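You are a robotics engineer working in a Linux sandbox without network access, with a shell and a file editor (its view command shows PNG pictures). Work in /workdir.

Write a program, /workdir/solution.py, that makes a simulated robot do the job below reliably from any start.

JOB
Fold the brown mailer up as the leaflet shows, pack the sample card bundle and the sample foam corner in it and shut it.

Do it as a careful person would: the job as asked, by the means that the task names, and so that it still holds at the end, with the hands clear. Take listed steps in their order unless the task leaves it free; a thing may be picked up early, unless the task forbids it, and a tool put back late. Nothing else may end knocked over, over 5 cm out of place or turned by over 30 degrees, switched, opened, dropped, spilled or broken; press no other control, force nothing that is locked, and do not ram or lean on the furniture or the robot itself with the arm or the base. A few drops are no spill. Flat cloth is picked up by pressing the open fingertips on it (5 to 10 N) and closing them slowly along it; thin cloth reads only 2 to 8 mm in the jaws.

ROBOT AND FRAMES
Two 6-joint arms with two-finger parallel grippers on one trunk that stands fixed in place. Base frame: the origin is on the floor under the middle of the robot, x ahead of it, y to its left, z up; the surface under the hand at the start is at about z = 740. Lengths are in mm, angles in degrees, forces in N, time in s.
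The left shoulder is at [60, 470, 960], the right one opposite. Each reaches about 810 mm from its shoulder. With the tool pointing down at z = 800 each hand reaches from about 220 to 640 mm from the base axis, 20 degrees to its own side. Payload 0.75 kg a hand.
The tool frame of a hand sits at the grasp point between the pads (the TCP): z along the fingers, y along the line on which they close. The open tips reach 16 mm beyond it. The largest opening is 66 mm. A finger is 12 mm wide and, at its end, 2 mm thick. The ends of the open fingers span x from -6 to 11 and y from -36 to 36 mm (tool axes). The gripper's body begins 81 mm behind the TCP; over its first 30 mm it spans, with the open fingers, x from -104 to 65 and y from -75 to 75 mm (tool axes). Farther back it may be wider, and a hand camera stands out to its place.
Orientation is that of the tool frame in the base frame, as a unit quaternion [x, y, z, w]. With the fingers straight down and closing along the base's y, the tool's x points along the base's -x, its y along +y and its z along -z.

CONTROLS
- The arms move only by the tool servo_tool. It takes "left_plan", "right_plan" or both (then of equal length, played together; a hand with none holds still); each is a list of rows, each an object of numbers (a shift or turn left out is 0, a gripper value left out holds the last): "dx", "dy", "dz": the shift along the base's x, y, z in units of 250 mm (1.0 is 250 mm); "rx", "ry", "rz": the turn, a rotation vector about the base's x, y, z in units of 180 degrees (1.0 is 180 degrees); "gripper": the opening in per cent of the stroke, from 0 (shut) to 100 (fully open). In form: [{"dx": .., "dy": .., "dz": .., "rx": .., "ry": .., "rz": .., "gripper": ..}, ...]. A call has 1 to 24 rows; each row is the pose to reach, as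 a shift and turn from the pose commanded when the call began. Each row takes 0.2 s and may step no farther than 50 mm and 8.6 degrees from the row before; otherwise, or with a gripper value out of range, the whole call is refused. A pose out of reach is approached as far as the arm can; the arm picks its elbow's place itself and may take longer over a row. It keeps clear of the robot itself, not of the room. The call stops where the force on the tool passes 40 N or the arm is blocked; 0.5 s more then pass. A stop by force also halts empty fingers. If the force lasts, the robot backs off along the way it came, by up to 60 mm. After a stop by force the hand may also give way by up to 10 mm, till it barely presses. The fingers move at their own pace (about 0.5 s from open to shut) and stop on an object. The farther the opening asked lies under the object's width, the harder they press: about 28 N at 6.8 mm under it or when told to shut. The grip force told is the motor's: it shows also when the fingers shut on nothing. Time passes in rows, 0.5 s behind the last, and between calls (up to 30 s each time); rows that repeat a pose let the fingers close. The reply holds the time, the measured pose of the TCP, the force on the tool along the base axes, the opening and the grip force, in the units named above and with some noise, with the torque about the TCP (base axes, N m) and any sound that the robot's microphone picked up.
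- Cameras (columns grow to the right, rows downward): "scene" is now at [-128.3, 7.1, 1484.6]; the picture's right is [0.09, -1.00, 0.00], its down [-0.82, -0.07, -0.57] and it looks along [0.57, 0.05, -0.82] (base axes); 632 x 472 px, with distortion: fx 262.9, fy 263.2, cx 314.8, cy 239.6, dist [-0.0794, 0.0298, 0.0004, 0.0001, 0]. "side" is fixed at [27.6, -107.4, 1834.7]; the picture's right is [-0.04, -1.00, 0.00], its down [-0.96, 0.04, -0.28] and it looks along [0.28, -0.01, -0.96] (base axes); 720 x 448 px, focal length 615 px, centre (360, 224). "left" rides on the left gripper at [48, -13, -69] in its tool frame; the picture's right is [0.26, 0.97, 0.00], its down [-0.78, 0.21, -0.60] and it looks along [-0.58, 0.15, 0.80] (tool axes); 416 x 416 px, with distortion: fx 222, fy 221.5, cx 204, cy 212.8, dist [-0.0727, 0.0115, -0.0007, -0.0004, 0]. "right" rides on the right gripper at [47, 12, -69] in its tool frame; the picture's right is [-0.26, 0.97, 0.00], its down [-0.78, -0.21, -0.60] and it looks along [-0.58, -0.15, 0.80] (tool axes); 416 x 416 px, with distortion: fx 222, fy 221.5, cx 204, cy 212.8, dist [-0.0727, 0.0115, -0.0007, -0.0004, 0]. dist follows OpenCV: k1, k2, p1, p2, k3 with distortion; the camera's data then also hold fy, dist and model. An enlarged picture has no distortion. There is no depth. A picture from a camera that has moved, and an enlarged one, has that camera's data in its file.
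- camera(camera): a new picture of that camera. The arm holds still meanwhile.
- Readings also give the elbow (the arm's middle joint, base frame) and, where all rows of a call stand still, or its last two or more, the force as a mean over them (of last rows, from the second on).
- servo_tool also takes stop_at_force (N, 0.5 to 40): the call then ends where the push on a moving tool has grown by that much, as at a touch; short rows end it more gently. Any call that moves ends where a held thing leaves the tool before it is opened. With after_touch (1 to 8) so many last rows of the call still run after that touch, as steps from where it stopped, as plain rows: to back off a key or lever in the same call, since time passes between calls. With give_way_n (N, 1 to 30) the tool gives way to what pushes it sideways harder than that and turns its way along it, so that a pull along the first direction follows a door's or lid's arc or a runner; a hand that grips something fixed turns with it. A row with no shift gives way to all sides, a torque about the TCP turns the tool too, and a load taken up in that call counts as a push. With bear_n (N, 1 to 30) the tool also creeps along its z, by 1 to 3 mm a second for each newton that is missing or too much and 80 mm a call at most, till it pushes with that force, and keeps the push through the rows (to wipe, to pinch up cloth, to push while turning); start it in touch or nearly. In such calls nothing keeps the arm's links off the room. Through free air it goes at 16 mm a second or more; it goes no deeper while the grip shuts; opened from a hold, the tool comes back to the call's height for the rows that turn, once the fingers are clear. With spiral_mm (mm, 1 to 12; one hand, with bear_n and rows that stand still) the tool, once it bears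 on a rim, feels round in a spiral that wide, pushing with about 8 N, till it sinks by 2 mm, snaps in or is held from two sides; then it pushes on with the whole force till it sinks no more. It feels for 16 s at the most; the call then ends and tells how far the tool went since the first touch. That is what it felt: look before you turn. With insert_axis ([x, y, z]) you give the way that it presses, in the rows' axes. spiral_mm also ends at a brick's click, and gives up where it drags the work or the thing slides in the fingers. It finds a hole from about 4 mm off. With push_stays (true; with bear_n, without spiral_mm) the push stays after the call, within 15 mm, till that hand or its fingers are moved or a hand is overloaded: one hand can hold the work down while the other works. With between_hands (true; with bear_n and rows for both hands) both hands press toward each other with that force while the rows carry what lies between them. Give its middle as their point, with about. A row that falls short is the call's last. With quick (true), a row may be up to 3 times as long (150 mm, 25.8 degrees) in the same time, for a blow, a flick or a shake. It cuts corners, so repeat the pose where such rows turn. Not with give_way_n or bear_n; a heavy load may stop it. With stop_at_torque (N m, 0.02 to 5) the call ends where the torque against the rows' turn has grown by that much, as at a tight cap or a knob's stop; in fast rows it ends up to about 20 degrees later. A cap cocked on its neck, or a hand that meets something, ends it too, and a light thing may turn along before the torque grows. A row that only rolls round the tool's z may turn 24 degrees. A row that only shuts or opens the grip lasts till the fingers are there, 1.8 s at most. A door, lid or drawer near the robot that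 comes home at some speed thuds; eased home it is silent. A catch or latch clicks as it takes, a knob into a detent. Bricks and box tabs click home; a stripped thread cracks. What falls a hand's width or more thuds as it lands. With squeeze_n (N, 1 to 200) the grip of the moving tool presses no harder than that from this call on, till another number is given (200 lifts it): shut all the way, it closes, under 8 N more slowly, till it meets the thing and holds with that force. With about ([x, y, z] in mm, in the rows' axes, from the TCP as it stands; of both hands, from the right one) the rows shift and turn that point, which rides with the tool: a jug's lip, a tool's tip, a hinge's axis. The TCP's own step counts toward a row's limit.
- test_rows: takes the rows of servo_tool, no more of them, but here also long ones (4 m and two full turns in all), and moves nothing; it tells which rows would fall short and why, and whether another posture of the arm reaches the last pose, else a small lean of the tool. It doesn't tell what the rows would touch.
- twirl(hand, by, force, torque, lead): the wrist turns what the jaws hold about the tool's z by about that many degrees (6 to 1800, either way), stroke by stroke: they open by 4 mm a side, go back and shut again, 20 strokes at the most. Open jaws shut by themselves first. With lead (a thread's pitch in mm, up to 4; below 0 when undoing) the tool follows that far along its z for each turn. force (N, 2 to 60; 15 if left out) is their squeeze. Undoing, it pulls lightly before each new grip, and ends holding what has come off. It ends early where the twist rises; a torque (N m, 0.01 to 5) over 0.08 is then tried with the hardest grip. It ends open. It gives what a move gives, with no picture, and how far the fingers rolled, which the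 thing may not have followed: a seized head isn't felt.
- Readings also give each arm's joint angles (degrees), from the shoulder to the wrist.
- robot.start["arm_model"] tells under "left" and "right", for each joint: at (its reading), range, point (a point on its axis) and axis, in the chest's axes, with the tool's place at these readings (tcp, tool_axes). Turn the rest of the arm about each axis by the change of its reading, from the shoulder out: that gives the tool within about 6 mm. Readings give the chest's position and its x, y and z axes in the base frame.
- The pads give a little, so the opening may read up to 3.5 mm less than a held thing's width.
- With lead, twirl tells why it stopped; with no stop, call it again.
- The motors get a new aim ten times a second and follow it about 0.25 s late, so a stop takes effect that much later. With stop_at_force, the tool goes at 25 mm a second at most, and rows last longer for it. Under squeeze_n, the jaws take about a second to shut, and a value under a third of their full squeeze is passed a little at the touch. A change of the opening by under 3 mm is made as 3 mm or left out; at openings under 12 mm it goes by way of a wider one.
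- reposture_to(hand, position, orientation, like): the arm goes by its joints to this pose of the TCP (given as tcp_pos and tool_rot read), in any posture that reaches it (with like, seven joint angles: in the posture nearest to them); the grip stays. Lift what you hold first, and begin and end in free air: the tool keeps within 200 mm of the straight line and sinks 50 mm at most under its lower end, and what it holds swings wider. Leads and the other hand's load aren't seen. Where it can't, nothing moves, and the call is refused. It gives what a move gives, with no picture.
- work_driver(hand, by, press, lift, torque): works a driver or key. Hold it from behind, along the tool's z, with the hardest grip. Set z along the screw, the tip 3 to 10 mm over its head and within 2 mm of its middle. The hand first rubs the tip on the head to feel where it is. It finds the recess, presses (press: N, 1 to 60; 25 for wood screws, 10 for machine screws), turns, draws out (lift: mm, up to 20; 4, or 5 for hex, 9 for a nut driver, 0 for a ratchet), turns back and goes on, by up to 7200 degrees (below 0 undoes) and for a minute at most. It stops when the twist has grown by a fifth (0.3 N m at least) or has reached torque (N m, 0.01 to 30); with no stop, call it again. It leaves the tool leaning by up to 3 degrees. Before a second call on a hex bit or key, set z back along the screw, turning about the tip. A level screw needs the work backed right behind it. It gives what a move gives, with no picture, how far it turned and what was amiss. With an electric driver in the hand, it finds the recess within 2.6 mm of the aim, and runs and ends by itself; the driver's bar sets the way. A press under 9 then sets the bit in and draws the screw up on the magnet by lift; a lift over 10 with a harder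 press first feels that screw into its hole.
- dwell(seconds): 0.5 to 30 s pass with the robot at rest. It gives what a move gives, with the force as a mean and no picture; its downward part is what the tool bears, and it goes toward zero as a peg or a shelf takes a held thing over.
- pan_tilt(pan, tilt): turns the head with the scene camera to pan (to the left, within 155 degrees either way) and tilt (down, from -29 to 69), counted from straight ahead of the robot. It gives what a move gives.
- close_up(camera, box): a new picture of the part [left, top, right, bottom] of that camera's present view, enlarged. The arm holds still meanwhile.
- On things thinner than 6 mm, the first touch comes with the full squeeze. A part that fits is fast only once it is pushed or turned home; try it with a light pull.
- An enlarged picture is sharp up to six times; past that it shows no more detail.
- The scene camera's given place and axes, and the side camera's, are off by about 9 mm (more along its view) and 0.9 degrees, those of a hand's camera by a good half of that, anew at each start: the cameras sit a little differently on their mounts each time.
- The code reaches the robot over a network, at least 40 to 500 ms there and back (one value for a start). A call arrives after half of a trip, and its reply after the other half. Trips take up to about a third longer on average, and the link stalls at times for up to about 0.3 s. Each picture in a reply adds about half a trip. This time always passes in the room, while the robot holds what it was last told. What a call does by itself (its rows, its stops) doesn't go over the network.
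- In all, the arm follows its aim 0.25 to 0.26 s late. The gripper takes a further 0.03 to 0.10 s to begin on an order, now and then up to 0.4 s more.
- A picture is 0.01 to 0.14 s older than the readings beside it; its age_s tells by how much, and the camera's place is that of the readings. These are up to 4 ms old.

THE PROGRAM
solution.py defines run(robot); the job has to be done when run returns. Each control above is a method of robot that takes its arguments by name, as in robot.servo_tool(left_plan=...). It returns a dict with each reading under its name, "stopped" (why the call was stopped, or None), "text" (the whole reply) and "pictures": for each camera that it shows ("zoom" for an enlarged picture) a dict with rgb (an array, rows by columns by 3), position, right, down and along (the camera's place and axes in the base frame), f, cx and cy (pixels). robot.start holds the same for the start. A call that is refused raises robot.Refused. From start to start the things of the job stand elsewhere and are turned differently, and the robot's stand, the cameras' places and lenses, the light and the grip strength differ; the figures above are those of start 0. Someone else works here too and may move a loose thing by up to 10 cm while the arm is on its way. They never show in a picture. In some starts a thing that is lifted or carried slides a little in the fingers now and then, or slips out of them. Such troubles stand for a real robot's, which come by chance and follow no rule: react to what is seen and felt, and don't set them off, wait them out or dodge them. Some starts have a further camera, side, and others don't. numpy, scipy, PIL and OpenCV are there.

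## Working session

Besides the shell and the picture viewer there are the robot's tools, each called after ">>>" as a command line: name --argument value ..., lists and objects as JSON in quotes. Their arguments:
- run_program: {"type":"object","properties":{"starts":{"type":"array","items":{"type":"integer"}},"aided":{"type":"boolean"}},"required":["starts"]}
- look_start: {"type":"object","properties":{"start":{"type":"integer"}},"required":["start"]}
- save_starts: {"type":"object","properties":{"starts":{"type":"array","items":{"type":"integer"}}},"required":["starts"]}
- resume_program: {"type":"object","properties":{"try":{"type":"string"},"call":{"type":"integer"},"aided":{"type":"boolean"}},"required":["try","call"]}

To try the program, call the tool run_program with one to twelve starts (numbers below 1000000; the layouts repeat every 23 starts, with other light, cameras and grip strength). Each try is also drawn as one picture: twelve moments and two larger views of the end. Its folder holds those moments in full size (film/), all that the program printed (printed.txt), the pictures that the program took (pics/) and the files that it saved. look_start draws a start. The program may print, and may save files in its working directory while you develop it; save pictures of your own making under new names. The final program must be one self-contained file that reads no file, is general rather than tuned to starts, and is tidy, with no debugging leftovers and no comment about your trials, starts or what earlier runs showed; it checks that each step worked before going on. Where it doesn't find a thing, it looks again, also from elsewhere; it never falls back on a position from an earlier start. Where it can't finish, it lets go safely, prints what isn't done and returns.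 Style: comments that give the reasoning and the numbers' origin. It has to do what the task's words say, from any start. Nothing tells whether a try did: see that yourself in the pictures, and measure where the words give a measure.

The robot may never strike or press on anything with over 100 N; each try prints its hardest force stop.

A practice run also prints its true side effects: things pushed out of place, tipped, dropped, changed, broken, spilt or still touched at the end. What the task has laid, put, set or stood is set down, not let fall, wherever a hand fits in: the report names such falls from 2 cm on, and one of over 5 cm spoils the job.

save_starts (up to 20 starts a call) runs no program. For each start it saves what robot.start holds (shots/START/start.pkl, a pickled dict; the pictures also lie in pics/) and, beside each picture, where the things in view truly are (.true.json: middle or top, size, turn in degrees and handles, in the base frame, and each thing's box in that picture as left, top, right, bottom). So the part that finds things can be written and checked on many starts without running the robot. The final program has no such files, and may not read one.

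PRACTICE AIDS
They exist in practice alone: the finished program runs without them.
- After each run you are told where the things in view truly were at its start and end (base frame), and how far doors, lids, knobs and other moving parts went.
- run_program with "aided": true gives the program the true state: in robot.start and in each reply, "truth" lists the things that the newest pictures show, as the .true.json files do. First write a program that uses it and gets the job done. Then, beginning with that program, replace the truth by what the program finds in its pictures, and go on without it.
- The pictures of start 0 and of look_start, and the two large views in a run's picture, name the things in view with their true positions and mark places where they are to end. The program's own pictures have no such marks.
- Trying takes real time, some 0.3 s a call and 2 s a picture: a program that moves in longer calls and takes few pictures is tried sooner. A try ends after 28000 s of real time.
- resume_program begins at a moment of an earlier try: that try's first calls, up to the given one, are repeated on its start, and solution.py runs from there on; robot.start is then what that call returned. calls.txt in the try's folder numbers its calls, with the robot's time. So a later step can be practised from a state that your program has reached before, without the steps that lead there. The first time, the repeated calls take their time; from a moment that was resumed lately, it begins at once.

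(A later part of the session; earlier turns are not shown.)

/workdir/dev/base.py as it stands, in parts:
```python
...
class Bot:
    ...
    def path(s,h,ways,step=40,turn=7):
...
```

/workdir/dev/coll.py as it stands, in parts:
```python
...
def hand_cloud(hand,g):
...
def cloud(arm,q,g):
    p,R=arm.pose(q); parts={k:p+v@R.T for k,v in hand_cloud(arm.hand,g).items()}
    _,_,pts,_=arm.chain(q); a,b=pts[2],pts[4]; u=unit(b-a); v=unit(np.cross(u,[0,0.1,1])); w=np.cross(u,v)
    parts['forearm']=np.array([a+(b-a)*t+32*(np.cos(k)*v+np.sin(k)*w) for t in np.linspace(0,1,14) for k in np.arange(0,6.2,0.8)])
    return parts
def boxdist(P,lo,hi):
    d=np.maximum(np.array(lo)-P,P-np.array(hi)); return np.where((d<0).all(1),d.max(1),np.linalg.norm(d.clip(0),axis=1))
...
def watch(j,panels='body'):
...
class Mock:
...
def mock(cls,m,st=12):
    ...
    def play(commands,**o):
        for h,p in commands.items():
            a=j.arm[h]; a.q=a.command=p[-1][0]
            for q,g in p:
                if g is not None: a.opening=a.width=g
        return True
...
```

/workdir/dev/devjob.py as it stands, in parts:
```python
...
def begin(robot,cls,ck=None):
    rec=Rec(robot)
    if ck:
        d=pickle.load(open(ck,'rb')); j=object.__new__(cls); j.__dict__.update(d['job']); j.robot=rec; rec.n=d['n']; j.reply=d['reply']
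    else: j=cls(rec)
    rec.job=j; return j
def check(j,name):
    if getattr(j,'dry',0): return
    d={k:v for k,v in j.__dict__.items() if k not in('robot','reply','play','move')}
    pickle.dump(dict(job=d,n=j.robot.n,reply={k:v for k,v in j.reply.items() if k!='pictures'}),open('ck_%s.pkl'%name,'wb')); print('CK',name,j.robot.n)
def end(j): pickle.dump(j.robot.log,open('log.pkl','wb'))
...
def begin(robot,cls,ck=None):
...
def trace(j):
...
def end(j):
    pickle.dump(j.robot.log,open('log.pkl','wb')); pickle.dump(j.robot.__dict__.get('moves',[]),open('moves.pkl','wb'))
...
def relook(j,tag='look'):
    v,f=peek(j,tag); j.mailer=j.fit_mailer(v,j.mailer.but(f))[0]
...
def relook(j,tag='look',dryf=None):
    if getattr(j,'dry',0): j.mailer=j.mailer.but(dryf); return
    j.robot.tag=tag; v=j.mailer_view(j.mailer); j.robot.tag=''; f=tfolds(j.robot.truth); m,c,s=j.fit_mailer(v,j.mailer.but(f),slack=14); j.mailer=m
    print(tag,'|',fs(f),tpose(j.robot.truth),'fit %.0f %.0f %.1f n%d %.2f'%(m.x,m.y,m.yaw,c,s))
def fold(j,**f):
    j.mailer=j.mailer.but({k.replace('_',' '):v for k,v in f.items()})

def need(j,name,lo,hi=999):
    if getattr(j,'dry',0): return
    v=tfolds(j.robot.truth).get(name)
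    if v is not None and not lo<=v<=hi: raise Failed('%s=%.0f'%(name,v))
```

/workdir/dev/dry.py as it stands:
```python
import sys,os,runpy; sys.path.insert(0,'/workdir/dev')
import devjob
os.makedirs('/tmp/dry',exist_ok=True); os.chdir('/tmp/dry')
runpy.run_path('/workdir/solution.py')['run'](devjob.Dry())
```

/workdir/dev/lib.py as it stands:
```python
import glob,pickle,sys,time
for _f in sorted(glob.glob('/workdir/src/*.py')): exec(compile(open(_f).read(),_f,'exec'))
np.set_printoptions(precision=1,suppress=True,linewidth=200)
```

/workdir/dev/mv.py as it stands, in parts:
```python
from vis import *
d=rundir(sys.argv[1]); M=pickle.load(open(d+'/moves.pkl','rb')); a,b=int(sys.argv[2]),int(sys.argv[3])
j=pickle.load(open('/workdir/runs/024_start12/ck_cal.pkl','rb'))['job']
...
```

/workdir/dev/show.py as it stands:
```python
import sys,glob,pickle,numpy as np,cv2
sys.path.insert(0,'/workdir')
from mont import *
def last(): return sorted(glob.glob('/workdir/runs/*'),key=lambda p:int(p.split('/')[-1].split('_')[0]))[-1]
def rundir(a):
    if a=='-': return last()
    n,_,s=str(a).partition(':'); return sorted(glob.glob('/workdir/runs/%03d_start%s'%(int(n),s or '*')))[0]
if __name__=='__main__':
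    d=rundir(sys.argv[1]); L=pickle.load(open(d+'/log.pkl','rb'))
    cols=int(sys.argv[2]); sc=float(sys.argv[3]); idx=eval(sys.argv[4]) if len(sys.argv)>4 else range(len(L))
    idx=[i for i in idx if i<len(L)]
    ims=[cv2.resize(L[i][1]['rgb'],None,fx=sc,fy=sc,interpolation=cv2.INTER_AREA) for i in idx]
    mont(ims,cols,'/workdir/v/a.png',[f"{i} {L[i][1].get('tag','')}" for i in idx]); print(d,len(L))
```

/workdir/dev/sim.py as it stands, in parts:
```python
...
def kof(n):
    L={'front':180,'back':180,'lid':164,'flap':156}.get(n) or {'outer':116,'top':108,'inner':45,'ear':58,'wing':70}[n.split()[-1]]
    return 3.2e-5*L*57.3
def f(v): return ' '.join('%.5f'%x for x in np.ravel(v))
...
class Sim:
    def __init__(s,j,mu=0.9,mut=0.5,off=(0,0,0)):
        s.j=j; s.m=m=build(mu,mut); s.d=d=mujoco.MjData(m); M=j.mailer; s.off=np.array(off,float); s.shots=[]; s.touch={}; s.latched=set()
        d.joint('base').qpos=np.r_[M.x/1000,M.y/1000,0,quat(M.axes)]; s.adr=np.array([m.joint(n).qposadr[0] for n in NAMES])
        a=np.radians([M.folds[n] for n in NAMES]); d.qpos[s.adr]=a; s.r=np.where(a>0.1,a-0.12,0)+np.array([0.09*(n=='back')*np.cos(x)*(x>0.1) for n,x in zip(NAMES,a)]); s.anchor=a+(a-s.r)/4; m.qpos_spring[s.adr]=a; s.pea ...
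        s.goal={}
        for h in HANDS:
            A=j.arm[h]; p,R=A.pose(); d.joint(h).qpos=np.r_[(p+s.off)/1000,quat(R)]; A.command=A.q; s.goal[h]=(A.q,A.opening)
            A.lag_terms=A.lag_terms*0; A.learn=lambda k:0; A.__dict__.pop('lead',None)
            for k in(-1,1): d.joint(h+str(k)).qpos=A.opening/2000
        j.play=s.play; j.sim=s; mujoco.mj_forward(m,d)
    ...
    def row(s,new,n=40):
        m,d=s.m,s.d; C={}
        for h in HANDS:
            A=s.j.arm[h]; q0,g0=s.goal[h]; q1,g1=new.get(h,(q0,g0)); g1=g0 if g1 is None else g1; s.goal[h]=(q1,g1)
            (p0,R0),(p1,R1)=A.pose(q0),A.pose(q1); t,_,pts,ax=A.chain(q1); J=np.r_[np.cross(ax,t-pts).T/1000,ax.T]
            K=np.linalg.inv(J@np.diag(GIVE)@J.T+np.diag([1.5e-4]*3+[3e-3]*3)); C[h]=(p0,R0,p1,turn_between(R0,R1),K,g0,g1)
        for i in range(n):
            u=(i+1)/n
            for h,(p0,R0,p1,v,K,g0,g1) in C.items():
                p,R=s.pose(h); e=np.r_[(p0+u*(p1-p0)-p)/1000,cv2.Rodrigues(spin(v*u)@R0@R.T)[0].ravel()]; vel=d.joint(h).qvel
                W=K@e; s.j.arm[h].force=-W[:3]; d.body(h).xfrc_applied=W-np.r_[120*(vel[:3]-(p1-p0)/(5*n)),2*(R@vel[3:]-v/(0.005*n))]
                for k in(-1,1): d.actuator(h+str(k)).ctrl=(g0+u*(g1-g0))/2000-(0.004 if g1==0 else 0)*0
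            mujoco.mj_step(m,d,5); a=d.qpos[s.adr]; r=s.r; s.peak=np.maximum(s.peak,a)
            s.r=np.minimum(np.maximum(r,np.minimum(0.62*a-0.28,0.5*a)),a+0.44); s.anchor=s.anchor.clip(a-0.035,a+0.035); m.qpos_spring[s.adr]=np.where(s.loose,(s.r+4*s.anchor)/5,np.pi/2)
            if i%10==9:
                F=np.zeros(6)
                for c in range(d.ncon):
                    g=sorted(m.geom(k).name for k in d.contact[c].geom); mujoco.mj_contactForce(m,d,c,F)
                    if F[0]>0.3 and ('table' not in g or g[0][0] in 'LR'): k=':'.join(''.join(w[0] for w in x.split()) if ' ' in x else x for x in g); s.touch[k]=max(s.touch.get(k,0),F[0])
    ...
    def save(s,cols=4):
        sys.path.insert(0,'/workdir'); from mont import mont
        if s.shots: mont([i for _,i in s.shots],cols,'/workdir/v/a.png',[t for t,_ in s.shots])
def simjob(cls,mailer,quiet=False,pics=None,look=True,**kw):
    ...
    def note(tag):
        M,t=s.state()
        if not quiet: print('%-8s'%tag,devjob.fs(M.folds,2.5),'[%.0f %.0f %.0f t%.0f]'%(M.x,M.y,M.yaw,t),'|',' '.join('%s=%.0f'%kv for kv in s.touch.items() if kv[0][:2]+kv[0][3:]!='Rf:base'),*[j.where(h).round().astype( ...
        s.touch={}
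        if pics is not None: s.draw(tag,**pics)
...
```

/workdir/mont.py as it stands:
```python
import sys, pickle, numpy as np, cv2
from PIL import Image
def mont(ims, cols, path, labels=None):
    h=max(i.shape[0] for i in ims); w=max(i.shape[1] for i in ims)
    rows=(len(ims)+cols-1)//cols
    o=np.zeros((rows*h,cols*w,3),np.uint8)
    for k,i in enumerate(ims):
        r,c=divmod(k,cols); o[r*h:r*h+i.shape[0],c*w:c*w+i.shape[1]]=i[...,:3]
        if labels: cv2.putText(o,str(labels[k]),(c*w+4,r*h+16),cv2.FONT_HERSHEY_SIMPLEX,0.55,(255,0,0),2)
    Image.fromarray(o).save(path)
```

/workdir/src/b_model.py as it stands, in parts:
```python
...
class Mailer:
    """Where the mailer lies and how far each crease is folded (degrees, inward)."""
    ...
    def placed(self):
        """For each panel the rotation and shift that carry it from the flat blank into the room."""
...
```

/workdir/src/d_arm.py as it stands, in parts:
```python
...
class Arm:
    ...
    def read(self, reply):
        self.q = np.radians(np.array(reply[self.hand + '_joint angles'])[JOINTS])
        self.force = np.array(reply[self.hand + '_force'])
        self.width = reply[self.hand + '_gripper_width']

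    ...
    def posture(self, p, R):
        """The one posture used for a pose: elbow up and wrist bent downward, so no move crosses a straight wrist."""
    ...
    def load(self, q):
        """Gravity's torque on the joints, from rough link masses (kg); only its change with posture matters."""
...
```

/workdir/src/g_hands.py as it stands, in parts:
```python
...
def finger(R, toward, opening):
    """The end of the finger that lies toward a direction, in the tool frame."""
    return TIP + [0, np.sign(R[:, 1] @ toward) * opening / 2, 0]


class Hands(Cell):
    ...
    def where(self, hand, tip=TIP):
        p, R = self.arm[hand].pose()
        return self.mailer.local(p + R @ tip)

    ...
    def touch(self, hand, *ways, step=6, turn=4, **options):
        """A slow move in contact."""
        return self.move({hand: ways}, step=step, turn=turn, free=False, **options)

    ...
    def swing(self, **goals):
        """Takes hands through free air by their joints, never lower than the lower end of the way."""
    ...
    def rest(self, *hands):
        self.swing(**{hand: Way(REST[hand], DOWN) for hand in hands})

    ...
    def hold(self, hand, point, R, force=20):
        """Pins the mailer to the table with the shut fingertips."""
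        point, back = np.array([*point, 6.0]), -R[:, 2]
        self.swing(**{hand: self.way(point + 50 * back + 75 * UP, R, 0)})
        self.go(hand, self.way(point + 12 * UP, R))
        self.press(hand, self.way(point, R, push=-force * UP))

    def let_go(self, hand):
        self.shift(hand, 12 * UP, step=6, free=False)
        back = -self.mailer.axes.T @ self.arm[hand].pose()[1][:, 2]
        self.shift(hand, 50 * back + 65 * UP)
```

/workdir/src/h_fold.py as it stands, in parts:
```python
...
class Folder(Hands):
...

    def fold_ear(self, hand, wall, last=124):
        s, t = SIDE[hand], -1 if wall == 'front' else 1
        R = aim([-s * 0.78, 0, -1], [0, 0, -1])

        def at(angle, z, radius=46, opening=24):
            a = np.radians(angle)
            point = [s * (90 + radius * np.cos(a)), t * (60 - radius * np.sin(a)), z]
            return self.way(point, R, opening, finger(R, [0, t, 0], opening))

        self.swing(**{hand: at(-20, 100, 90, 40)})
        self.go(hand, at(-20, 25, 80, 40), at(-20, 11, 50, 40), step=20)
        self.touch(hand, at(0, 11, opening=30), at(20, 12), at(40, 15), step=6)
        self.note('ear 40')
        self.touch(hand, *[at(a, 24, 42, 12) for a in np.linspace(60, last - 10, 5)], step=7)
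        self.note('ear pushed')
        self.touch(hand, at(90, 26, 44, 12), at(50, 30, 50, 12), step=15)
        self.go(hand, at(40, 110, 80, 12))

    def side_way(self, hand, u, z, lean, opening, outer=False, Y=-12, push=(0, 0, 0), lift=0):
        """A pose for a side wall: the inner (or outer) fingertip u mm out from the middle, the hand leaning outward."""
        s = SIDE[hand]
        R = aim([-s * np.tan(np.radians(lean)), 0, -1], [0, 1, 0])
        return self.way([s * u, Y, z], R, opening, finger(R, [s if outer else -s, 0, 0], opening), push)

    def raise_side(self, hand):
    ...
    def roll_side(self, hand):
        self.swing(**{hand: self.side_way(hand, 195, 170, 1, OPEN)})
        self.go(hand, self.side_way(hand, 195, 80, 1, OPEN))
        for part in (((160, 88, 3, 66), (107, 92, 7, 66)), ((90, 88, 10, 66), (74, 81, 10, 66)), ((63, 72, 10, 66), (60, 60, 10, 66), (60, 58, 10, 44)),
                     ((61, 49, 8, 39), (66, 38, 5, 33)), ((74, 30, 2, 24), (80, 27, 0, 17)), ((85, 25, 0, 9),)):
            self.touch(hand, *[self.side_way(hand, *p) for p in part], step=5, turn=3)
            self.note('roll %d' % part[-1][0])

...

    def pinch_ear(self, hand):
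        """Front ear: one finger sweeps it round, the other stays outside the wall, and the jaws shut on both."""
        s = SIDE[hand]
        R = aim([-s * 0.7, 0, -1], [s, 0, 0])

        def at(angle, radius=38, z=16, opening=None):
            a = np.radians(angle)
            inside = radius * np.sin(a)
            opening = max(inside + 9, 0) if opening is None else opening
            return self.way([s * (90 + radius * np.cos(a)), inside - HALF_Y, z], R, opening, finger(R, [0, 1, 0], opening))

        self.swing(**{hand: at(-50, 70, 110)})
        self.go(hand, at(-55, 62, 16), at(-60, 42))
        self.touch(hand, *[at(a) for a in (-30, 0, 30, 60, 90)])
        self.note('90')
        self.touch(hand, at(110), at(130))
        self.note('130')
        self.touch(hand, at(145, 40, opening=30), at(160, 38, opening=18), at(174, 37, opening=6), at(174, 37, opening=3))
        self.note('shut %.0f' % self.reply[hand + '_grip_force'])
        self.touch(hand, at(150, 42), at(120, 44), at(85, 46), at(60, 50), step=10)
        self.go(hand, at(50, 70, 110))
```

View /workdir/v/a.png

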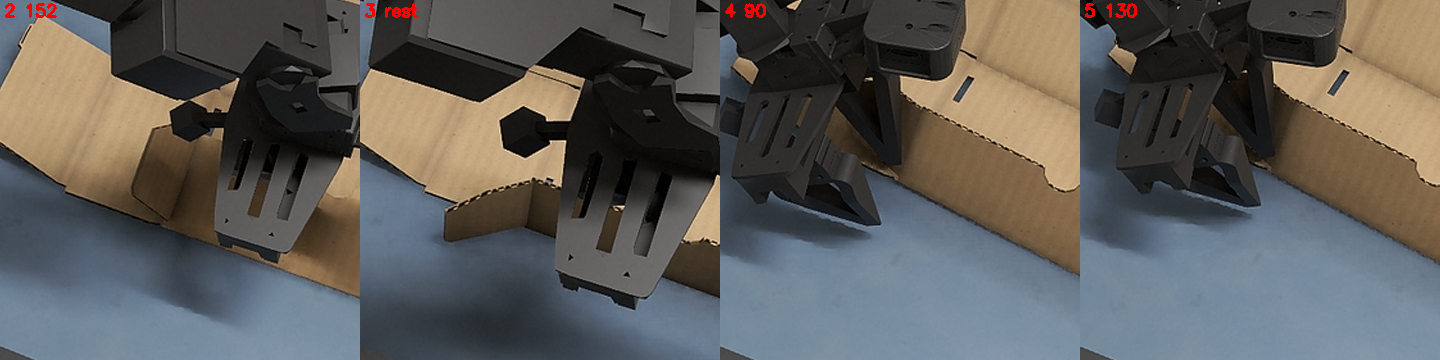

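```bash
cd /workdir; python3 - <<'E'
s=open('src/h_fold.py').read()
s=s[:s.index('    def pinch_ear')]
s=s.replace(s[s.index('    def fold_ear'):s.index('    def side_way')],'')
s+='''    def fold_front_ear(self, hand):
        """Sweeps the ear round with the inner face of one finger, low down, until it lies against the wall."""
        s = SIDE[hand]

        def at(angle, radius=40, z=10, opening=34):
            a, roll = np.radians([angle, np.clip(angle, -30, 90)])
            ahead = np.array([-s * np.sin(roll), np.cos(roll), 0])
            lean = np.interp(angle, [45, 95, 150], [-0.14, 0, 0.42])
            R = aim([0, -lean, -1], [s * np.cos(roll), np.sin(roll), 0])
            return self.way([s * (90 + radius * np.cos(a)), radius * np.sin(a) - HALF_Y, z], R, opening, finger(R, -ahead, opening))

        self.swing(**{hand: at(-62, 42, 110, 50)})
        self.go(hand, at(-62, 42, 14, 50), step=20)
        self.touch(hand, *[at(a) for a in (-30, 0, 30, 60)], step=7, turn=7)
        self.note('60')
        self.touch(hand, *[at(a) for a in (90, 115, 140)], step=7, turn=7)
        self.note('140')
        self.touch(hand, at(160, 42), at(174, 42))
        self.note('174')
        self.touch(hand, at(145), at(115), at(90), at(65), step=12, turn=8)
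        self.go(hand, at(65, 40, 110))

    def fold_back_ear(self, hand):
        s = SIDE[hand]

        def at(angle, radius=42, up=18, lift=0):
            lean = np.interp(angle, [90, 160], [0, 1])
            R = aim([-s * (0.8 - 0.45 * lean), 0.12 * lean, -1], [s, 0, 0])
            return self.way(self.mailer.but({f'{hand} back ear': angle}).on(f'{hand} back ear', s * (90 + radius), HALF_Y + up) + lift * UP, R, 0)

        def point(X, Y, z):
            return self.way([s * X, Y, z], aim([-s * 0.8, 0, -1], [s, 0, 0]), 0)

        self.swing(**{hand: point(230, 92, 110)})
        self.go(hand, point(175, 92, 14))
        self.touch(hand, point(134, 90, 10), step=10)
        self.touch(hand, *[at(a, 44, 12) for a in (0, 25, 50)])
        self.note('50')
        self.touch(hand, *[at(a) for a in (75, 100, 125)])
        self.note('125')
        self.touch(hand, at(150), at(172))
        self.note('172')
        self.touch(hand, at(145), at(115), at(90), at(60, 50), step=12, turn=8)
        self.go(hand, at(45, 75, lift=85))
'''
open('src/h_fold.py','w').write(s)
d=open('dev/sim.py').read()
d=d.replace('return 3.2e-5*L*57.3','return 2.4e-5*L*57.3').replace("s.r=np.where(a>0.1,a-0.12,0)+","s.r=np.where(a>0.1,a-0.12,np.where(a<-0.1,a+0.12,0))+").replace("a+0.44); s.anchor=s.anchor.clip(a-0.035,a+0.035)","np.maximum(0.62*a+0.28,0.5*a)+np.where(s.peak>1.0,0.6,0)); s.anchor=s.anchor.clip(a-0.035,a+0.035)")
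open('dev/sim.py','w').write(d)
E
cd dev; cat > s2.py <<'E'
from sim import *
def test(quiet=False,back=55,**kw):
    j=simjob(Folder,Mailer(392,10,-90,{'back':back,'front':84,'left inner':24,'right inner':24,'left front ear':-34,'right front ear':-34}),quiet,pics=None if quiet else dict(eye=(-380,-220,420),at=(-70,10,50)),**kw)
    j.hold('right',(72,10),aim([-0.95,0.05,-1],[1,0,0]),22); j.fold_front_ear('left'); j.note('end'); j.fold_back_ear('left'); j.note('end')
    j.sim.save(); return j
test()
E
time python3 s2.py 2>&1 | cut -c1-220
```

```text
   ! press:69 touch:26 r table=1(cam);
60       back=52 front=86 lfe=60 li=24 rfe=-34 ri=24 [392 10 -90 t0] | Lf-:lfe=2 [-96 -16  11]
140      back=52 front=84 lfe=134 li=24 rfe=-34 ri=24 [392 10 -90 t0] | Lf-:lfe=3 [-49 -26   8]
174      back=52 front=82 lfe=161 li=24 rfe=-35 ri=24 [391 9 -89 t0] | Lf-:lfe=4 [-39 -41   8]
end      back=52 front=83 lfe=89 li=24 rfe=-34 ri=24 [391 9 -89 t0] | Lf-:lfe=3 [-91 -13 111]
50       back=53 front=83 lbe=54 lfe=89 li=24 rfe=-34 ri=24 [391 9 -89 t0] | Lf-:lbe=8 [-122   40   31]
125      back=49 front=83 lbe=127 lfe=89 li=24 rfe=-34 ri=24 [391 9 -89 t0] | Lf-:lbe=2 Lf+:lbe=3 [-71  42  35]
172      back=20 front=83 lbe=161 lfe=89 li=24 rfe=-34 ri=24 [391 9 -89 t0] | Lf+:lbe=4 [-55  66  20]
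end      back=22 front=83 lbe=89 lfe=89 li=24 rfe=-34 ri=24 [391 9 -89 t0] | Lf+:lbe=3 [-143   24  132]
real	0m6.328s
user	0m6.152s
sys	0m0.130s
```

```bash
cd /workdir; python3 - <<'E'
s=open('src/h_fold.py').read()
s=s.replace("at(160, 42), at(174, 42))","at(160, 42), at(182, 42))").replace("self.touch(hand, at(150), at(172))\n        self.note('172')\n        self.touch(hand, at(145), at(115)","self.touch(hand, at(150))\n        self.note('150')\n        self.touch(hand, at(115)")
open('src/h_fold.py','w').write(s)
E
cat > solution.py <<'E'
import sys; sys.path.insert(0,'/workdir/dev')
from devjob import *
from coll import *
def run(robot):
    j=begin(robot,Folder,'/workdir/runs/053_start12/ck_front.pkl'); fold(j,back=53,front=84)
    if getattr(j,'dry',0): watch(j)
    try:
        trace(j); j.rest('left'); j.let_go('right'); j.rest('right'); relook(j)
        for h in HANDS:
            s=SIDE[h]
            j.hold(OTHER[h],(-s*55,5),aim([s*0.7,0.0,-1],[-s,0,0]),22)
            j.fold_front_ear(h); j.note('ear'); need(j,h+' front ear',70); j.mailer=j.mailer.but({h+' front ear':90})
            j.fold_back_ear(h); j.note('ear'); need(j,h+' back ear',60)
            j.rest(h); j.let_go(OTHER[h]); j.rest(OTHER[h]); relook(j,dryf={h+' back ear':85}); check(j,h+'ears')
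    except Failed as e: print('FAILED',e)
    finally: end(j)
E
python3 dev/dry.py | cut -c1-200
```

```text
   ! fold_front_ear:176 touch:26 arms=15(rail/d405);
   ! fold_front_ear:178 touch:26 arms=10(rail/d405);
   ! fold_front_ear:180 touch:26 arms=13(rail/d405);
   ! fold_front_ear:176 touch:26 arms=15(d405/rail);
   ! fold_front_ear:178 touch:26 arms=10(d405/rail); r lim=6(j1);
   ! fold_front_ear:180 touch:26 arms=13(d405/rail); r lim=8(j1);
   ! fold_back_ear:194 swing:44 r leaflet=-25(rail);
   ! fold_back_ear:195 go:22 r leaflet=-52(rail);
   ! fold_back_ear:197 touch:26 r leaflet=-45(rail);
```

```bash
cd /workdir; sed -i 's/(-s\*55,5)/(-s*66,5)/' solution.py; python3 dev/dry.py | cut -c1-200
```

```text
   ! fold_front_ear:178 touch:26 arms=17(rail/d405);
   ! fold_front_ear:178 touch:26 r lim=6(j1); arms=17(d405/rail);
   ! fold_front_ear:180 touch:26 r lim=8(j1);
   ! fold_back_ear:194 swing:44 r leaflet=-25(rail);
   ! fold_back_ear:195 go:22 r leaflet=-52(rail);
   ! fold_back_ear:197 touch:26 r leaflet=-45(rail);
```

>>> resume_program --try "053_start12" --call 185 --aided true

```text
start 12: the program ran to its end; ended at 514 s after 71 calls; force stops 1, the hardest at 40 N; side effects: none; picture: runs/054_start12/film.png
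truly, at the start (base frame, mm): brown mailer middle [387.0, 130.0, 741.0], turned -88.0 degrees; sample card bundle middle [391.0, 453.0, 748.0], turned 55.0 degrees; brown mailer inside top [391.0, 130.0, 743.0], turned -88.0 degrees; sample foam corner middle [531.0, -172.0, 748.0], turned 33.0 degrees; brown mailer right wall top middle [391.0, -30.0, 741.0], turned to 0.0 degrees (shut 90.0, open 0.0); brown mailer right inner wall middle [392.0, -64.0, 741.0], turned to 0.0 degrees (shut 90.0, open 0.0); brown mailer right outer wall middle [391.0, 5.0, 741.0], turned to -0.0 degrees (shut 90.0, open 0.0); brown mailer right front ear middle [304.0, 13.0, 741.0], turned to -0.0 degrees (shut 90.0, open 0.0); brown mailer right back ear middle [477.0, 18.0, 741.0], turned to 0.0 degrees (shut 90.0, open 0.0); brown mailer front wall middle [300.0, 128.0, 741.0], turned to 0.0 degrees (shut 90.0, open 0.0); brown mailer back wall middle [475.0, 132.0, 741.0], turned to -0.0 degrees (shut 90.0, open 0.0); brown mailer left wall top middle [383.0, 290.0, 741.0], turned to 0.0 degrees (shut 90.0, open 0.0); brown mailer left outer wall middle [384.0, 255.0, 741.0], turned to -0.0 degrees (shut 90.0, open 0.0); brown mailer left inner wall middle [382.0, 324.0, 741.0], turned to 0.0 degrees (shut 90.0, open 0.0); brown mailer left front ear middle [298.0, 243.0, 741.0], turned to -0.0 degrees (shut 90.0, open 0.0); brown mailer right lid wing middle [565.0, 30.0, 741.0], turned to 0.0 degrees (shut 90.0, open 0.0)
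truly, at the end (base frame, mm): brown mailer middle [393.0, 31.0, 741.0], turned -86.0 degrees; sample card bundle middle [391.0, 453.0, 748.0], turned 55.0 degrees; brown mailer inside top [397.0, 31.0, 743.0], turned -86.0 degrees; sample foam corner middle [531.0, -172.0, 748.0], turned 33.0 degrees; brown mailer left inner wall middle [380.0, 222.0, 755.0], turned to 24.1 degrees (shut 90.0, open 0.0); brown mailer left wall top middle [382.0, 190.0, 742.0], turned to 0.2 degrees (shut 90.0, open 0.0); brown mailer right inner wall middle [407.0, -160.0, 754.0], turned to 24.8 degrees (shut 90.0, open 0.0); brown mailer left outer wall middle [384.0, 155.0, 742.0], turned to 0.4 degrees (shut 90.0, open 0.0); brown mailer left front ear middle [349.0, 116.0, 776.0], turned to 93.3 degrees (shut 90.0, open 0.0); brown mailer left lid wing middle [512.0, 145.0, 837.0], turned to 1.2 degrees (shut 90.0, open 0.0); brown mailer left back ear middle [441.0, 128.0, 780.0], turned to 81.8 degrees (shut 90.0, open 0.0); brown mailer right wall top middle [405.0, -129.0, 742.0], turned to -0.9 degrees (shut 90.0, open 0.0); brown mailer right outer wall middle [402.0, -94.0, 742.0], turned to 0.1 degrees (shut 90.0, open 0.0); brown mailer right front ear middle [362.0, -61.0, 776.0], turned to 91.3 degrees (shut 90.0, open 0.0); brown mailer right back ear middle [455.0, -61.0, 780.0], turned to 77.3 degrees (shut 90.0, open 0.0); brown mailer front wall middle [330.0, 26.0, 772.0], turned to 78.1 degrees (shut 90.0, open 0.0)
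truly, parts that move: brown mailer right wall top turns from 90 (shut) to 0 (open) degrees: 0 at the start, -0.9 to 0 on the way, -0.9 at the end; brown mailer right inner wall turns from 90 (shut) to 0 (open) degrees: 0 at the start, 0 to 24.8 on the way, 24.8 at the end; brown mailer right outer wall turns from 90 (shut) to 0 (open) degrees: -0 at the start, -0 to 0.3 on the way, 0.1 at the end; brown mailer right front ear turns from 90 (shut) to 0 (open) degrees: -0 at the start, -66.9 to 171.1 on the way, 91.3 at the end; brown mailer right back ear turns from 90 (shut) to 0 (open) degrees: 0 at the start, 0 to 145.4 on the way, 77.3 at the end; brown mailer front wall turns from 90 (shut) to 0 (open) degrees: 0 at the start, 0 to 158.8 on the way, 78.1 at the end; brown mailer back wall turns from 90 (shut) to 0 (open) degrees: -0 at the start, -0 to 72 on the way, 53.7 at the end; brown mailer left wall top turns from 90 (shut) to 0 (open) degrees: 0 at the start, 0 to 0.3 on the way, 0.2 at the end
look | lfe=-36 li=24 rfe=-36 ri=25 [392.0, 11.0, -90.0, 0] fit 396 10 -90.1 n237 0.69
  60 l[-91,-14,17] w34 F[-3,-2,1] r[68,7,7] w0 F[1,0,23] | back=53 front=85 lfe=69 li=24 rfe=-36 ri=25 [392,11,-90,0]
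  140 l[-41,-26,16] w34 F[-4,-3,0] r[68,6,7] w0 F[0,0,25] | back=53 front=80 lfe=141 rfe=-36 ri=25 [392,11,-90,0]
  174 l[-28,-46,20] w34 F[2,6,-1] r[68,6,6] w0 F[2,0,24] | back=53 front=80 lfe=172 rfe=-36 ri=25 [391,11,-90,0]
  ear l[-86,-8,119] w34 F[-1,-1,-1] r[68,6,6] w0 F[1,0,24] | back=53 front=80 lfe=93 rfe=-36 ri=25 [391,11,-90,0]
  50 l[-117,43,39] w0 F[0,3,-4] r[68,7,7] w0 F[2,-1,25] | back=72 front=80 lbe=54 lfe=93 li=24 rfe=-36 [391,11,-90,0]
  125 l[-64,45,43] w0 F[-2,-2,0] r[68,7,7] w0 F[2,0,25] | back=51 front=80 lbe=133 lfe=93 rfe=-36 [391,11,-90,0]
  150 l[-51,54,35] w0 F[-2,-2,1] r[68,7,7] w0 F[1,1,25] | back=51 front=80 lbe=154 lfe=93 rfe=-36 ri=25 [391,11,-90,0]
  ear l[-137,31,140] w0 F[0,1,-1] r[68,6,7] w0 F[3,-1,24] | back=49 front=80 lbe=82 lfe=93 li=24 rfe=-36 ri=25 [391,11,-90,0]
look | lbe=82 lfe=93 li=24 rfe=-36 ri=25 [391.0, 10.0, -90.0, 0] fit 395 9 -89.9 n189 0.55
CK leftears 223
  60 l[-60,9,15] w0 F[2,2,31] r[93,-10,18] w34 F[4,-2,1] | back=59 front=78 lbe=81 lfe=103 li=24 rfe=72 ri=25 [393,10,-93,0]
  140 l[-60,9,16] w0 F[2,3,29] r[43,-23,17] w34 F[4,-2,1] | back=59 front=78 lbe=80 lfe=103 li=24 rfe=134 [393,10,-93,0]
  174 l[-60,8,16] w0 F[2,2,29] r[29,-49,20] w34 F[-3,4,-1] | back=59 front=78 lbe=80 lfe=102 li=24 rfe=171 [392,10,-93,0]
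  ear l[-61,9,16] w0 F[2,1,29] r[90,-6,121] w34 F[1,0,-1] | back=59 front=78 lbe=80 lfe=102 li=24 rfe=92 [392,10,-93,0]
  50 l[-61,8,15] w0 F[0,3,26] r[120,46,39] w0 F[0,4,-3] | back=60 front=78 lbe=77 lfe=101 rbe=54 rfe=92 ri=25 [389,9,-95,0]
  125 l[-61,8,15] w0 F[2,1,32] r[80,65,47] w0 F[9,-2,4] | back=59 front=78 lbe=84 lfe=107 lo=3 rbe=144 rfe=92 rw=-4 [394,12,-92,3]
STOP 245 stopped in row 4 (left hand): the force on the tool passed its limit at 40 N (the readings are from after the stop); the commanded pose is now the measured one
  150 l[-62,2,8] w0 F[5,4,22] r[63,63,33] w0 F[-1,2,0] | back=54 front=78 lbe=82 lfe=126 rbe=117 rfe=91 ri=25 [398,33,-89,0]
  ear l[-62,2,8] w0 F[2,3,24] r[140,30,150] w0 F[-1,1,-1] | back=54 front=78 lbe=82 lfe=126 li=24 rbe=77 rfe=91 ri=25 [398,33,-89,0]
look | front=78 lbe=82 lfe=93 li=24 rbe=77 rfe=91 ri=25 [393.0, 31.0, -86.0, 0] fit 397 30 -86.2 n232 0.66
CK rightears 256
```

```bash
cd /workdir/dev; cat > hs.py <<'E'
from coll import *
import itertools
def sweep(M,fn,hand):
    j=mock(Folder,M); j.note=lambda *a:0; j.wait=lambda *a:0; j.reply=dict(j.reply); P=[]; play=j.play
    def w(c,**o):
        g=j.arm[hand].opening
        for i,(q,o_) in enumerate(c.get(hand,[])):
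            g=g if o_ is None else o_
            if i%2==0: P.append(np.vstack(list(cloud(j.arm[hand],q,g).values())))
        return play(c,**o)
    j.play=w; fn(j); return cKDTree(np.vstack(P))
def pcloud(M,skip=()):
    out=[]
    for n,(R,t) in M.placed().items():
        if n=='base' or n in skip: continue
        o=PANELS[n]['outline']; G=np.stack(np.meshgrid(np.arange(o[:,0].min(),o[:,0].max()+1,3.),np.arange(o[:,1].min(),o[:,1].max()+1,3.)),-1).reshape(-1,2)
        G=G[[cv2.pointPolygonTest(o.astype(np.float32),tuple(map(float,g)),False)>=0 for g in G]]
        W=np.c_[G,np.full(len(G),1.5)]@R.T+t; out.append(W[W[:,2]>6])
    return cKDTree(np.vstack(out))
def search(hand,Ms,tree,points,leans,rolls=range(0,360,30),n=6,z=4,g=0,skip=()):
    M=Ms[0]; j=mock(Folder,M); T=[pcloud(m,skip) for m in Ms]; a=j.arm[hand]; res=[]
    parts=hand_cloud(hand,g); H=np.vstack(list(parts.values())); body=np.vstack([v for k,v in parts.items() if k[0]!='f'])
    for p,l,r in itertools.product(points,leans,rolls):
        R=aim([-l[0],-l[1],-1],[np.cos(np.radians(r)),np.sin(np.radians(r)),0]); w=j.way([*p,z][:3],R,g); C=w.p+H@w.R.T
        dp=min(t.query(C,distance_upper_bound=40)[0].min() for t in T)-1.5; dt=(w.p+body@w.R.T)[:,2].min()-3
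        if dp<3 or dt<6: continue
        da=min(tree.query(C,distance_upper_bound=60)[0].min(),60) if tree else 60
        if da<10: continue
        q=a.posture(w.p,w.R)
        if q is None: continue
        lim=np.degrees(np.minimum(q-a.limits[:,0],a.limits[:,1]-q)).min(); q5=np.degrees(q[4]); dk=boxdist(C,[-400,-605,-100],[185,605,93]).min()
        res.append((min(min(dp,40),dt-3,da/1.7,q5-6,lim,dk-3,168.7-np.degrees(q[2])-12),p,l,r,'panel %.0f table %.0f arm %.0f q5 %.0f lim %.0f deck %.0f'%(min(dp,40),dt,da,q5,lim,dk)))
    res.sort(key=lambda x:-x[0])
    for x in res[:n]: print('%.0f'%x[0],*x[1:])
    if not res: print('none')
def grid(*a): return list(itertools.product(*a))
E
cat > h1.py <<'E'
from hs import *
M=Mailer(392,10,-90,{'back':55,'front':82,'left inner':24,'right inner':24,'left front ear':92,'left back ear':80,'right front ear':-30})
L=grid((0,-0.2,-0.4,-0.6),(-0.3,0,0.3))
for f in ('fold_front_ear','fold_back_ear'):
    t=sweep(M,lambda j:getattr(j,f)('right'),'right'); print(f)
    search('left',[M],t,grid((-20,-35,-50,-62),(-30,0,30)),L)
M=M.but({'left back ear':0}); print('front ears first')
for f in ('fold_front_ear','fold_back_ear'):
  t=sweep(M,lambda j:getattr(j,f)('right'),'right'); search('left',[M],t,grid((-50,-62,-75),(20,30,40)),grid((-0.4,-0.6,-0.75),(-0.2,0,0.2)),n=3)
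E
time python3 h1.py
```

```text
fold_front_ear
none
fold_back_ear
16 (-20, 0) (-0.2, 0) 0 panel 27 table 83 arm 28 q5 49 lim 22 deck 130
16 (-50, 30) (0, -0.3) 120 panel 17 table 76 arm 28 q5 47 lim 23 deck 98
16 (-50, 30) (0, -0.3) 60 panel 17 table 76 arm 27 q5 47 lim 23 deck 98
15 (-35, 0) (0, -0.3) 0 panel 18 table 72 arm 27 q5 47 lim 15 deck 98
15 (-20, -30) (-0.2, 0.3) 0 panel 23 table 65 arm 25 q5 66 lim 17 deck 131
15 (-35, 0) (0, -0.3) 90 panel 17 table 77 arm 25 q5 47 lim 24 deck 66
front ears first
16 (-75, 30) (-0.75, 0) 210 panel 16 table 30 arm 31 q5 34 lim 28 deck 161
14 (-75, 30) (-0.6, 0) 30 panel 15 table 44 arm 23 q5 34 lim 28 deck 158
13 (-75, 40) (-0.75, -0.2) 210 panel 13 table 24 arm 31 q5 23 lim 30 deck 151
16 (-75, 30) (-0.75, 0) 210 panel 16 table 30 arm 60 q5 34 lim 28 deck 161
15 (-75, 30) (-0.6, 0) 30 panel 15 table 44 arm 60 q5 34 lim 28 deck 158
14 (-75, 30) (-0.4, 0) 120 panel 14 table 52 arm 57 q5 38 lim 28 deck 135
real	0m13.285s
user	0m13.310s
sys	0m0.092s
```

```bash
cd /workdir; python3 - <<'E'
s=open('src/h_fold.py').read()
s+='''
    def clamp_ear(self, hand):
        """Grips a back ear and presses it down on the base: that stands the back wall upright and pins the mailer."""
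        s, ear = SIDE[hand], f'{hand} back ear'
        now = self.mailer.folds['back']

        def at(wall, opening, lift=0, force=0):
            point = self.mailer.but({'back': wall, ear: 90}).on(ear, s * 123, HALF_Y + 22)
            R = aim([0, np.interp(wall, [55, 90], [0.05, 0.27]), -1], [0, 1, 0])
            return self.way(point + lift * UP, R, opening, push=-force * UP)

        self.swing(**{hand: at(now, 50, 90)})
        self.go(hand, at(now, 50), step=20)
        self.touch(hand, at(now, 0), at(now, 0), at(now, 0), steady=True)
        self.note('gripped')
        self.touch(hand, *[at(wall, 0, force=force) for wall, force in zip(np.linspace(now, 92, 4)[1:], (3, 6, 14))])
        self.note('clamped')
'''
s=s.replace("R = aim([-s * np.tan(np.radians(lean)), 0, -1], [0, 1, 0])","R = aim([-s * np.tan(np.radians(lean)), 0.08, -1], [0, 1, 0])")
open('src/h_fold.py','w').write(s)
E
cat > solution.py <<'E'
import sys; sys.path.insert(0,'/workdir/dev')
from devjob import *
from coll import *
def run(robot):
    j=begin(robot,Folder,'/workdir/runs/054_start12/ck_rightears.pkl'); fold(j,back=54)
    if getattr(j,'dry',0): watch(j)
    try:
        trace(j)
        j.hold('left',(-5,0),aim([0.25,0.0,-1],[1,-0.2,0]),22)
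        j.raise_side('right'); j.note('raised'); fold(j,right_outer=36)
        j.rest('right'); j.let_go('left'); j.rest('left'); relook(j); check(j,'rraised')
        j.clamp_ear('left'); fold(j,back=90); need(j,'back',84); check(j,'clamped')
        j.roll_side('right')
    except Failed as e: print('FAILED',e)
    finally: end(j)
E
python3 dev/dry.py | cut -c1-200
```

```text
   ! raise_side:91 touch:26 arms=15(cam/f-);
```

```bash
cd /workdir; sed -i 's/(-5,0),aim(\[0.25,0.0,-1\],\[1,-0.2,0\])/(-12,0),aim([0.22,0.0,-1],[1,-0.2,0])/' solution.py; python3 dev/dry.py | cut -c1-200
```

```text
(no output)
```

>>> resume_program --try "054_start12" --call 256 --aided true

```text
start 12: the program ran to its end; ended at 613 s after 47 calls; force stops 1, the hardest at 40 N; side effects: sample box left dust is still touched; sample box left back ear is still touched; picture: runs/055_start12/film.png
truly, at the start (base frame, mm): brown mailer middle [387.0, 130.0, 741.0], turned -88.0 degrees; sample card bundle middle [391.0, 453.0, 748.0], turned 55.0 degrees; brown mailer inside top [391.0, 130.0, 743.0], turned -88.0 degrees; sample foam corner middle [531.0, -172.0, 748.0], turned 33.0 degrees; brown mailer right wall top middle [391.0, -30.0, 741.0], turned to 0.0 degrees (shut 90.0, open 0.0); brown mailer right inner wall middle [392.0, -64.0, 741.0], turned to 0.0 degrees (shut 90.0, open 0.0); brown mailer right outer wall middle [391.0, 5.0, 741.0], turned to -0.0 degrees (shut 90.0, open 0.0); brown mailer right front ear middle [304.0, 13.0, 741.0], turned to -0.0 degrees (shut 90.0, open 0.0); brown mailer right back ear middle [477.0, 18.0, 741.0], turned to 0.0 degrees (shut 90.0, open 0.0); brown mailer front wall middle [300.0, 128.0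, 741.0], turned to 0.0 degrees (shut 90.0, open 0.0); brown mailer back wall middle [475.0, 132.0, 741.0], turned to -0.0 degrees (shut 90.0, open 0.0); brown mailer left wall top middle [383.0, 290.0, 741.0], turned to 0.0 degrees (shut 90.0, open 0.0); brown mailer left outer wall middle [384.0, 255.0, 741.0], turned to -0.0 degrees (shut 90.0, open 0.0); brown mailer left inner wall middle [382.0, 324.0, 741.0], turned to 0.0 degrees (shut 90.0, open 0.0); brown mailer left front ear middle [298.0, 243.0, 741.0], turned to -0.0 degrees (shut 90.0, open 0.0); brown mailer right lid wing middle [565.0, 30.0, 741.0], turned to 0.0 degrees (shut 90.0, open 0.0)
truly, at the end (base frame, mm): brown mailer middle [392.0, 29.0, 741.0], turned -85.0 degrees; sample card bundle middle [391.0, 453.0, 748.0], turned 55.0 degrees; brown mailer inside top [396.0, 29.0, 743.0], turned -85.0 degrees; sample foam corner middle [531.0, -172.0, 748.0], turned 33.0 degrees; brown mailer left back ear middle [414.0, 122.0, 771.0], turned to 88.6 degrees (shut 90.0, open 0.0); brown mailer right front ear middle [361.0, -63.0, 776.0], turned to 91.5 degrees (shut 90.0, open 0.0); brown mailer right back ear middle [429.0, -59.0, 771.0], turned to 87.7 degrees (shut 90.0, open 0.0); brown mailer right outer wall middle [401.0, -91.0, 758.0], turned to 30.7 degrees (shut 90.0, open 0.0); brown mailer left front ear middle [346.0, 114.0, 776.0], turned to 93.1 degrees (shut 90.0, open 0.0); brown mailer left outer wall middle [381.0, 154.0, 742.0], turned to 0.3 degrees (shut 90.0, open 0.0); brown mailer right wall top middle [404.0, -121.0, 776.0], turned to 1.3 degrees (shut 90.0, open 0.0); brown mailer left wall top middle [379.0, 188.0, 742.0], turned to 0.2 degrees (shut 90.0, open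 0.0); brown mailer right inner wall middle [405.0, -139.0, 804.0], turned to 27.6 degrees (shut 90.0, open 0.0); brown mailer left lid wing middle [440.0, 139.0, 860.0], turned to -2.3 degrees (shut 90.0, open 0.0); brown mailer right lid wing middle [457.0, -71.0, 860.0], turned to -0.2 degrees (shut 90.0, open 0.0); brown mailer back wall middle [447.0, 34.0, 773.0], turned to 92.4 degrees (shut 90.0, open 0.0)
truly, parts that move: brown mailer right wall top turns from 90 (shut) to 0 (open) degrees: 0 at the start, -0.9 to 4 on the way, 1.3 at the end; brown mailer right inner wall turns from 90 (shut) to 0 (open) degrees: 0 at the start, 0 to 34.9 on the way, 27.6 at the end; brown mailer right outer wall turns from 90 (shut) to 0 (open) degrees: -0 at the start, -0 to 80.2 on the way, 30.7 at the end; brown mailer right front ear turns from 90 (shut) to 0 (open) degrees: -0 at the start, -35.6 to 171.1 on the way, 91.5 at the end; brown mailer right back ear turns from 90 (shut) to 0 (open) degrees: 0 at the start, 0 to 145.4 on the way, 87.7 at the end; brown mailer front wall turns from 90 (shut) to 0 (open) degrees: 0 at the start, 0 to 85.6 on the way, 78.1 at the end; brown mailer back wall turns from 90 (shut) to 0 (open) degrees: -0 at the start, -0 to 92.4 on the way, 92.4 at the end; brown mailer left wall top turns from 90 (shut) to 0 (open) degrees: 0 at the start, 0 to 0.3 on the way, 0.2 at the end
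  under l[-12,1,5] w0 F[3,2,23] r[160,6,32] w40 F[2,-2,1] | back=54 front=78 lbe=82 lfe=93 rbe=77 rfe=91 ri=35 ro=6 rt=4 [393,31,-86,0]
  raised l[-12,1,5] w0 F[3,3,24] r[135,12,57] w47 F[4,-2,0] | back=54 front=78 lbe=82 lfe=93 rbe=77 rfe=91 ri=28 ro=35 rt=2 [393,31,-86,0]
  raised l[-12,1,5] w0 F[3,2,23] r[110,8,70] w60 F[2,0,-2] | back=54 front=78 lbe=82 lfe=93 rbe=77 rfe=91 ri=28 ro=54 [393,31,-86,0]
  raised l[-12,1,5] w0 F[3,2,23] r[84,8,90] w66 F[3,0,-3] | back=54 front=78 lbe=82 lfe=93 rbe=83 rfe=91 ri=28 ro=80 [393,31,-86,0]
  raised l[-12,1,5] w0 F[3,3,23] | back=54 front=78 lbe=82 lfe=93 rbe=77 rfe=91 ri=28 ro=38 [393,31,-86,0]
look | front=78 lbe=82 lfe=93 li=24 rbe=77 rfe=91 ri=28 ro=38 [391.0, 34.0, -86.0, 0] fit 396 31 -85.9 n181 0.55
CK rraised 281
  gripped l[-89,45,45] w2 F[0,0,6] | back=54 front=78 lbe=90 lfe=93 li=24 rbe=77 rfe=91 [392,30,-86,0]
  clamped l[-88,18,26] w2 F[-3,-5,18] | back=92 front=78 lbe=89 lfe=93 li=24 lw=-2 lid=-4 rbe=87 rfe=91 [392,29,-85,0]
CK clamped 288
  roll 107 l[-88,19,25] w2 F[-2,-4,18] r[137,-8,102] w66 F[2,-2,0] | back=92 lbe=89 lfe=93 li=24 lw=-2 rfe=91 ri=28 ro=31 [392,29,-85,0]
  roll 74 l[-88,19,25] w2 F[-1,-2,18] r[103,-8,90] w66 F[3,-2,0] | back=92 lbe=89 lfe=93 lw=-2 rbe=88 rfe=91 ri=28 ro=31 [392,29,-85,0]
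  roll 60 l[-88,19,25] w2 F[-2,-3,18] r[78,-8,68] w44 F[3,-2,0] | back=92 lbe=89 lfe=93 lw=-2 rbe=88 rfe=91 ri=28 ro=31 [392,29,-85,0]
  roll 66 l[-88,19,25] w2 F[-2,-3,19] r[80,-7,51] w33 F[2,-2,1] | back=92 lbe=89 lfe=93 lw=-2 rbe=88 rfe=91 ri=28 ro=31 [392,29,-85,0]
  roll 80 l[-88,19,25] w2 F[-1,-3,17] r[86,-7,41] w17 F[3,-2,1] | back=92 lbe=89 lfe=93 lw=-2 rbe=88 rfe=91 ri=28 ro=31 [392,29,-85,0]
  roll 85 l[-88,19,25] w2 F[0,-3,18] r[88,-10,36] w10 F[-2,1,1] | back=92 lbe=89 lfe=93 lw=-2 rbe=88 rfe=92 ri=28 ro=31 [392,29,-85,0]
```

```bash
cd /workdir/dev; cat > lagchk.py <<'E'
from lib import *
from show import rundir
import glob
np.set_printoptions(precision=1,suppress=True,linewidth=200)
for r in sys.argv[1:]:
    d=rundir(r); M=pickle.load(open(d+'/moves.pkl','rb'))
    for h in HANDS:
        print(r,h,' '.join('%d:%s'%(m['n'],(m['J'][:3]@(m['q']-m['want'])).round().astype(int).tolist()) for m in M if m['h']==h and m['free']).replace(', ',',')[:900])
    for f in sorted(glob.glob(d+'/ck_*.pkl'))[:1]:
        J=pickle.load(open(f,'rb'))['job']
        for h in HANDS: print(f[-14:],h,np.degrees(J['arm'][h].lag_terms).T.round(2).tolist())
E
python3 lagchk.py 49 53 54 55
```

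```text
49 left 77:[0,1,0] 78:[-1,2,0] 84:[0,-1,1] 85:[1,1,1] 87:[-1,0,0] 88:[-2,2,1] 94:[0,0,-1] 95:[-1,0,1] 100:[-3,0,-2] 101:[-3,-1,-1] 109:[-1,1,-2] 110:[1,-1,0] 113:[-1,2,-3] 114:[-3,-1,-3] 132:[2,2,-1] 134:[0,0,2]
49 right 77:[-3,3,1] 78:[-5,1,0] 84:[1,1,1] 85:[1,0,0] 87:[1,1,0] 88:[-2,0,0] 94:[0,0,1] 95:[0,-1,0] 97:[0,1,1] 98:[1,0,2] 125:[-1,0,-1] 126:[-1,0,0]
t12/ck_atB.pkl left [[-0.0, 0.36, -0.09, -0.05, 0.07, 0.1], [0.0, 0.07, 0.15, 0.42, 0.29, 0.0], [0.32, 0.61, 0.4, 0.34, 0.14, 0.43]]
t12/ck_atB.pkl right [[0.01, 0.01, -0.01, 0.01, 0.11, -0.01], [0.0, 0.13, 0.17, 0.41, 0.3, 0.0], [0.25, 0.58, 0.52, 0.2, 0.14, 0.38]]
53 left 165:[-1,-1,1] 166:[-1,-2,-1] 176:[6,-5,8] 177:[3,-6,8] 178:[3,-3,9] 184:[4,-5,8] 186:[4,-4,9] 187:[5,-3,9] 195:[6,-4,9]
53 right 162:[1,-1,0] 163:[1,0,0]
t12/ck_f46.pkl left [[-0.0, 0.24, 0.0, -0.09, 0.05, 0.09], [0.0, 0.09, 0.12, 0.42, 0.3, 0.0], [0.3, 0.6, 0.45, 0.34, 0.16, 0.46]]
t12/ck_f46.pkl right [[0.07, -0.06, -0.09, -0.06, 0.09, 0.06], [0.0, 0.13, 0.18, 0.41, 0.29, 0.0], [0.3, 0.58, 0.5, 0.22, 0.13, 0.33]]
54 left 186:[3,-7,11] 195:[2,-6,9] 196:[0,-4,9] 204:[5,-5,9] 206:[5,-3,9] 207:[3,-6,7] 216:[6,-5,7] 219:[3,-5,9] 224:[4,-4,8] 225:[3,-2,7] 254:[4,-2,5] 255:[3,-4,9]
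54 right 188:[8,2,11] 190:[6,3,9] 192:[5,2,12] 193:[4,1,10] 221:[8,2,8] 222:[4,4,9] 227:[3,5,9] 228:[2,2,9] 236:[7,2,10] 238:[6,1,8] 239:[4,4,10] 249:[4,3,17] 252:[5,4,17]
k_leftears.pkl left [[0.06, 0.23, 0.11, -0.16, 0.08, 0.12], [0.0, 0.08, 0.06, 0.37, 0.3, 0.0], [0.33, 0.64, 0.48, 0.27, 0.12, 0.4]]
k_leftears.pkl right [[0.09, -0.02, -0.11, -0.15, 0.14, 0.13], [0.0, 0.12, 0.16, 0.42, 0.29, -0.0], [0.33, 0.6, 0.54, 0.15, 0.09, 0.26]]
55 left 258:[2,-3,6] 259:[4,-3,6] 278:[4,-5,8] 280:[3,-3,9] 283:[5,-2,7] 284:[3,-1,8]
55 right 262:[4,3,16] 263:[4,1,17] 273:[6,3,17] 276:[5,3,17] 290:[6,4,17] 291:[3,3,17]
ck_clamped.pkl left [[0.09, 0.09, 0.23, -0.17, 0.15, 0.15], [0.0, 0.11, -0.0, 0.36, 0.31, 0.0], [0.37, 0.64, 0.49, 0.25, 0.12, 0.39]]
ck_clamped.pkl right [[0.11, -0.18, -0.22, -0.25, 0.25, 0.22], [0.0, 0.13, 0.16, 0.43, 0.27, -0.0], [0.36, 0.61, 0.53, 0.1, 0.08, 0.23]]
```

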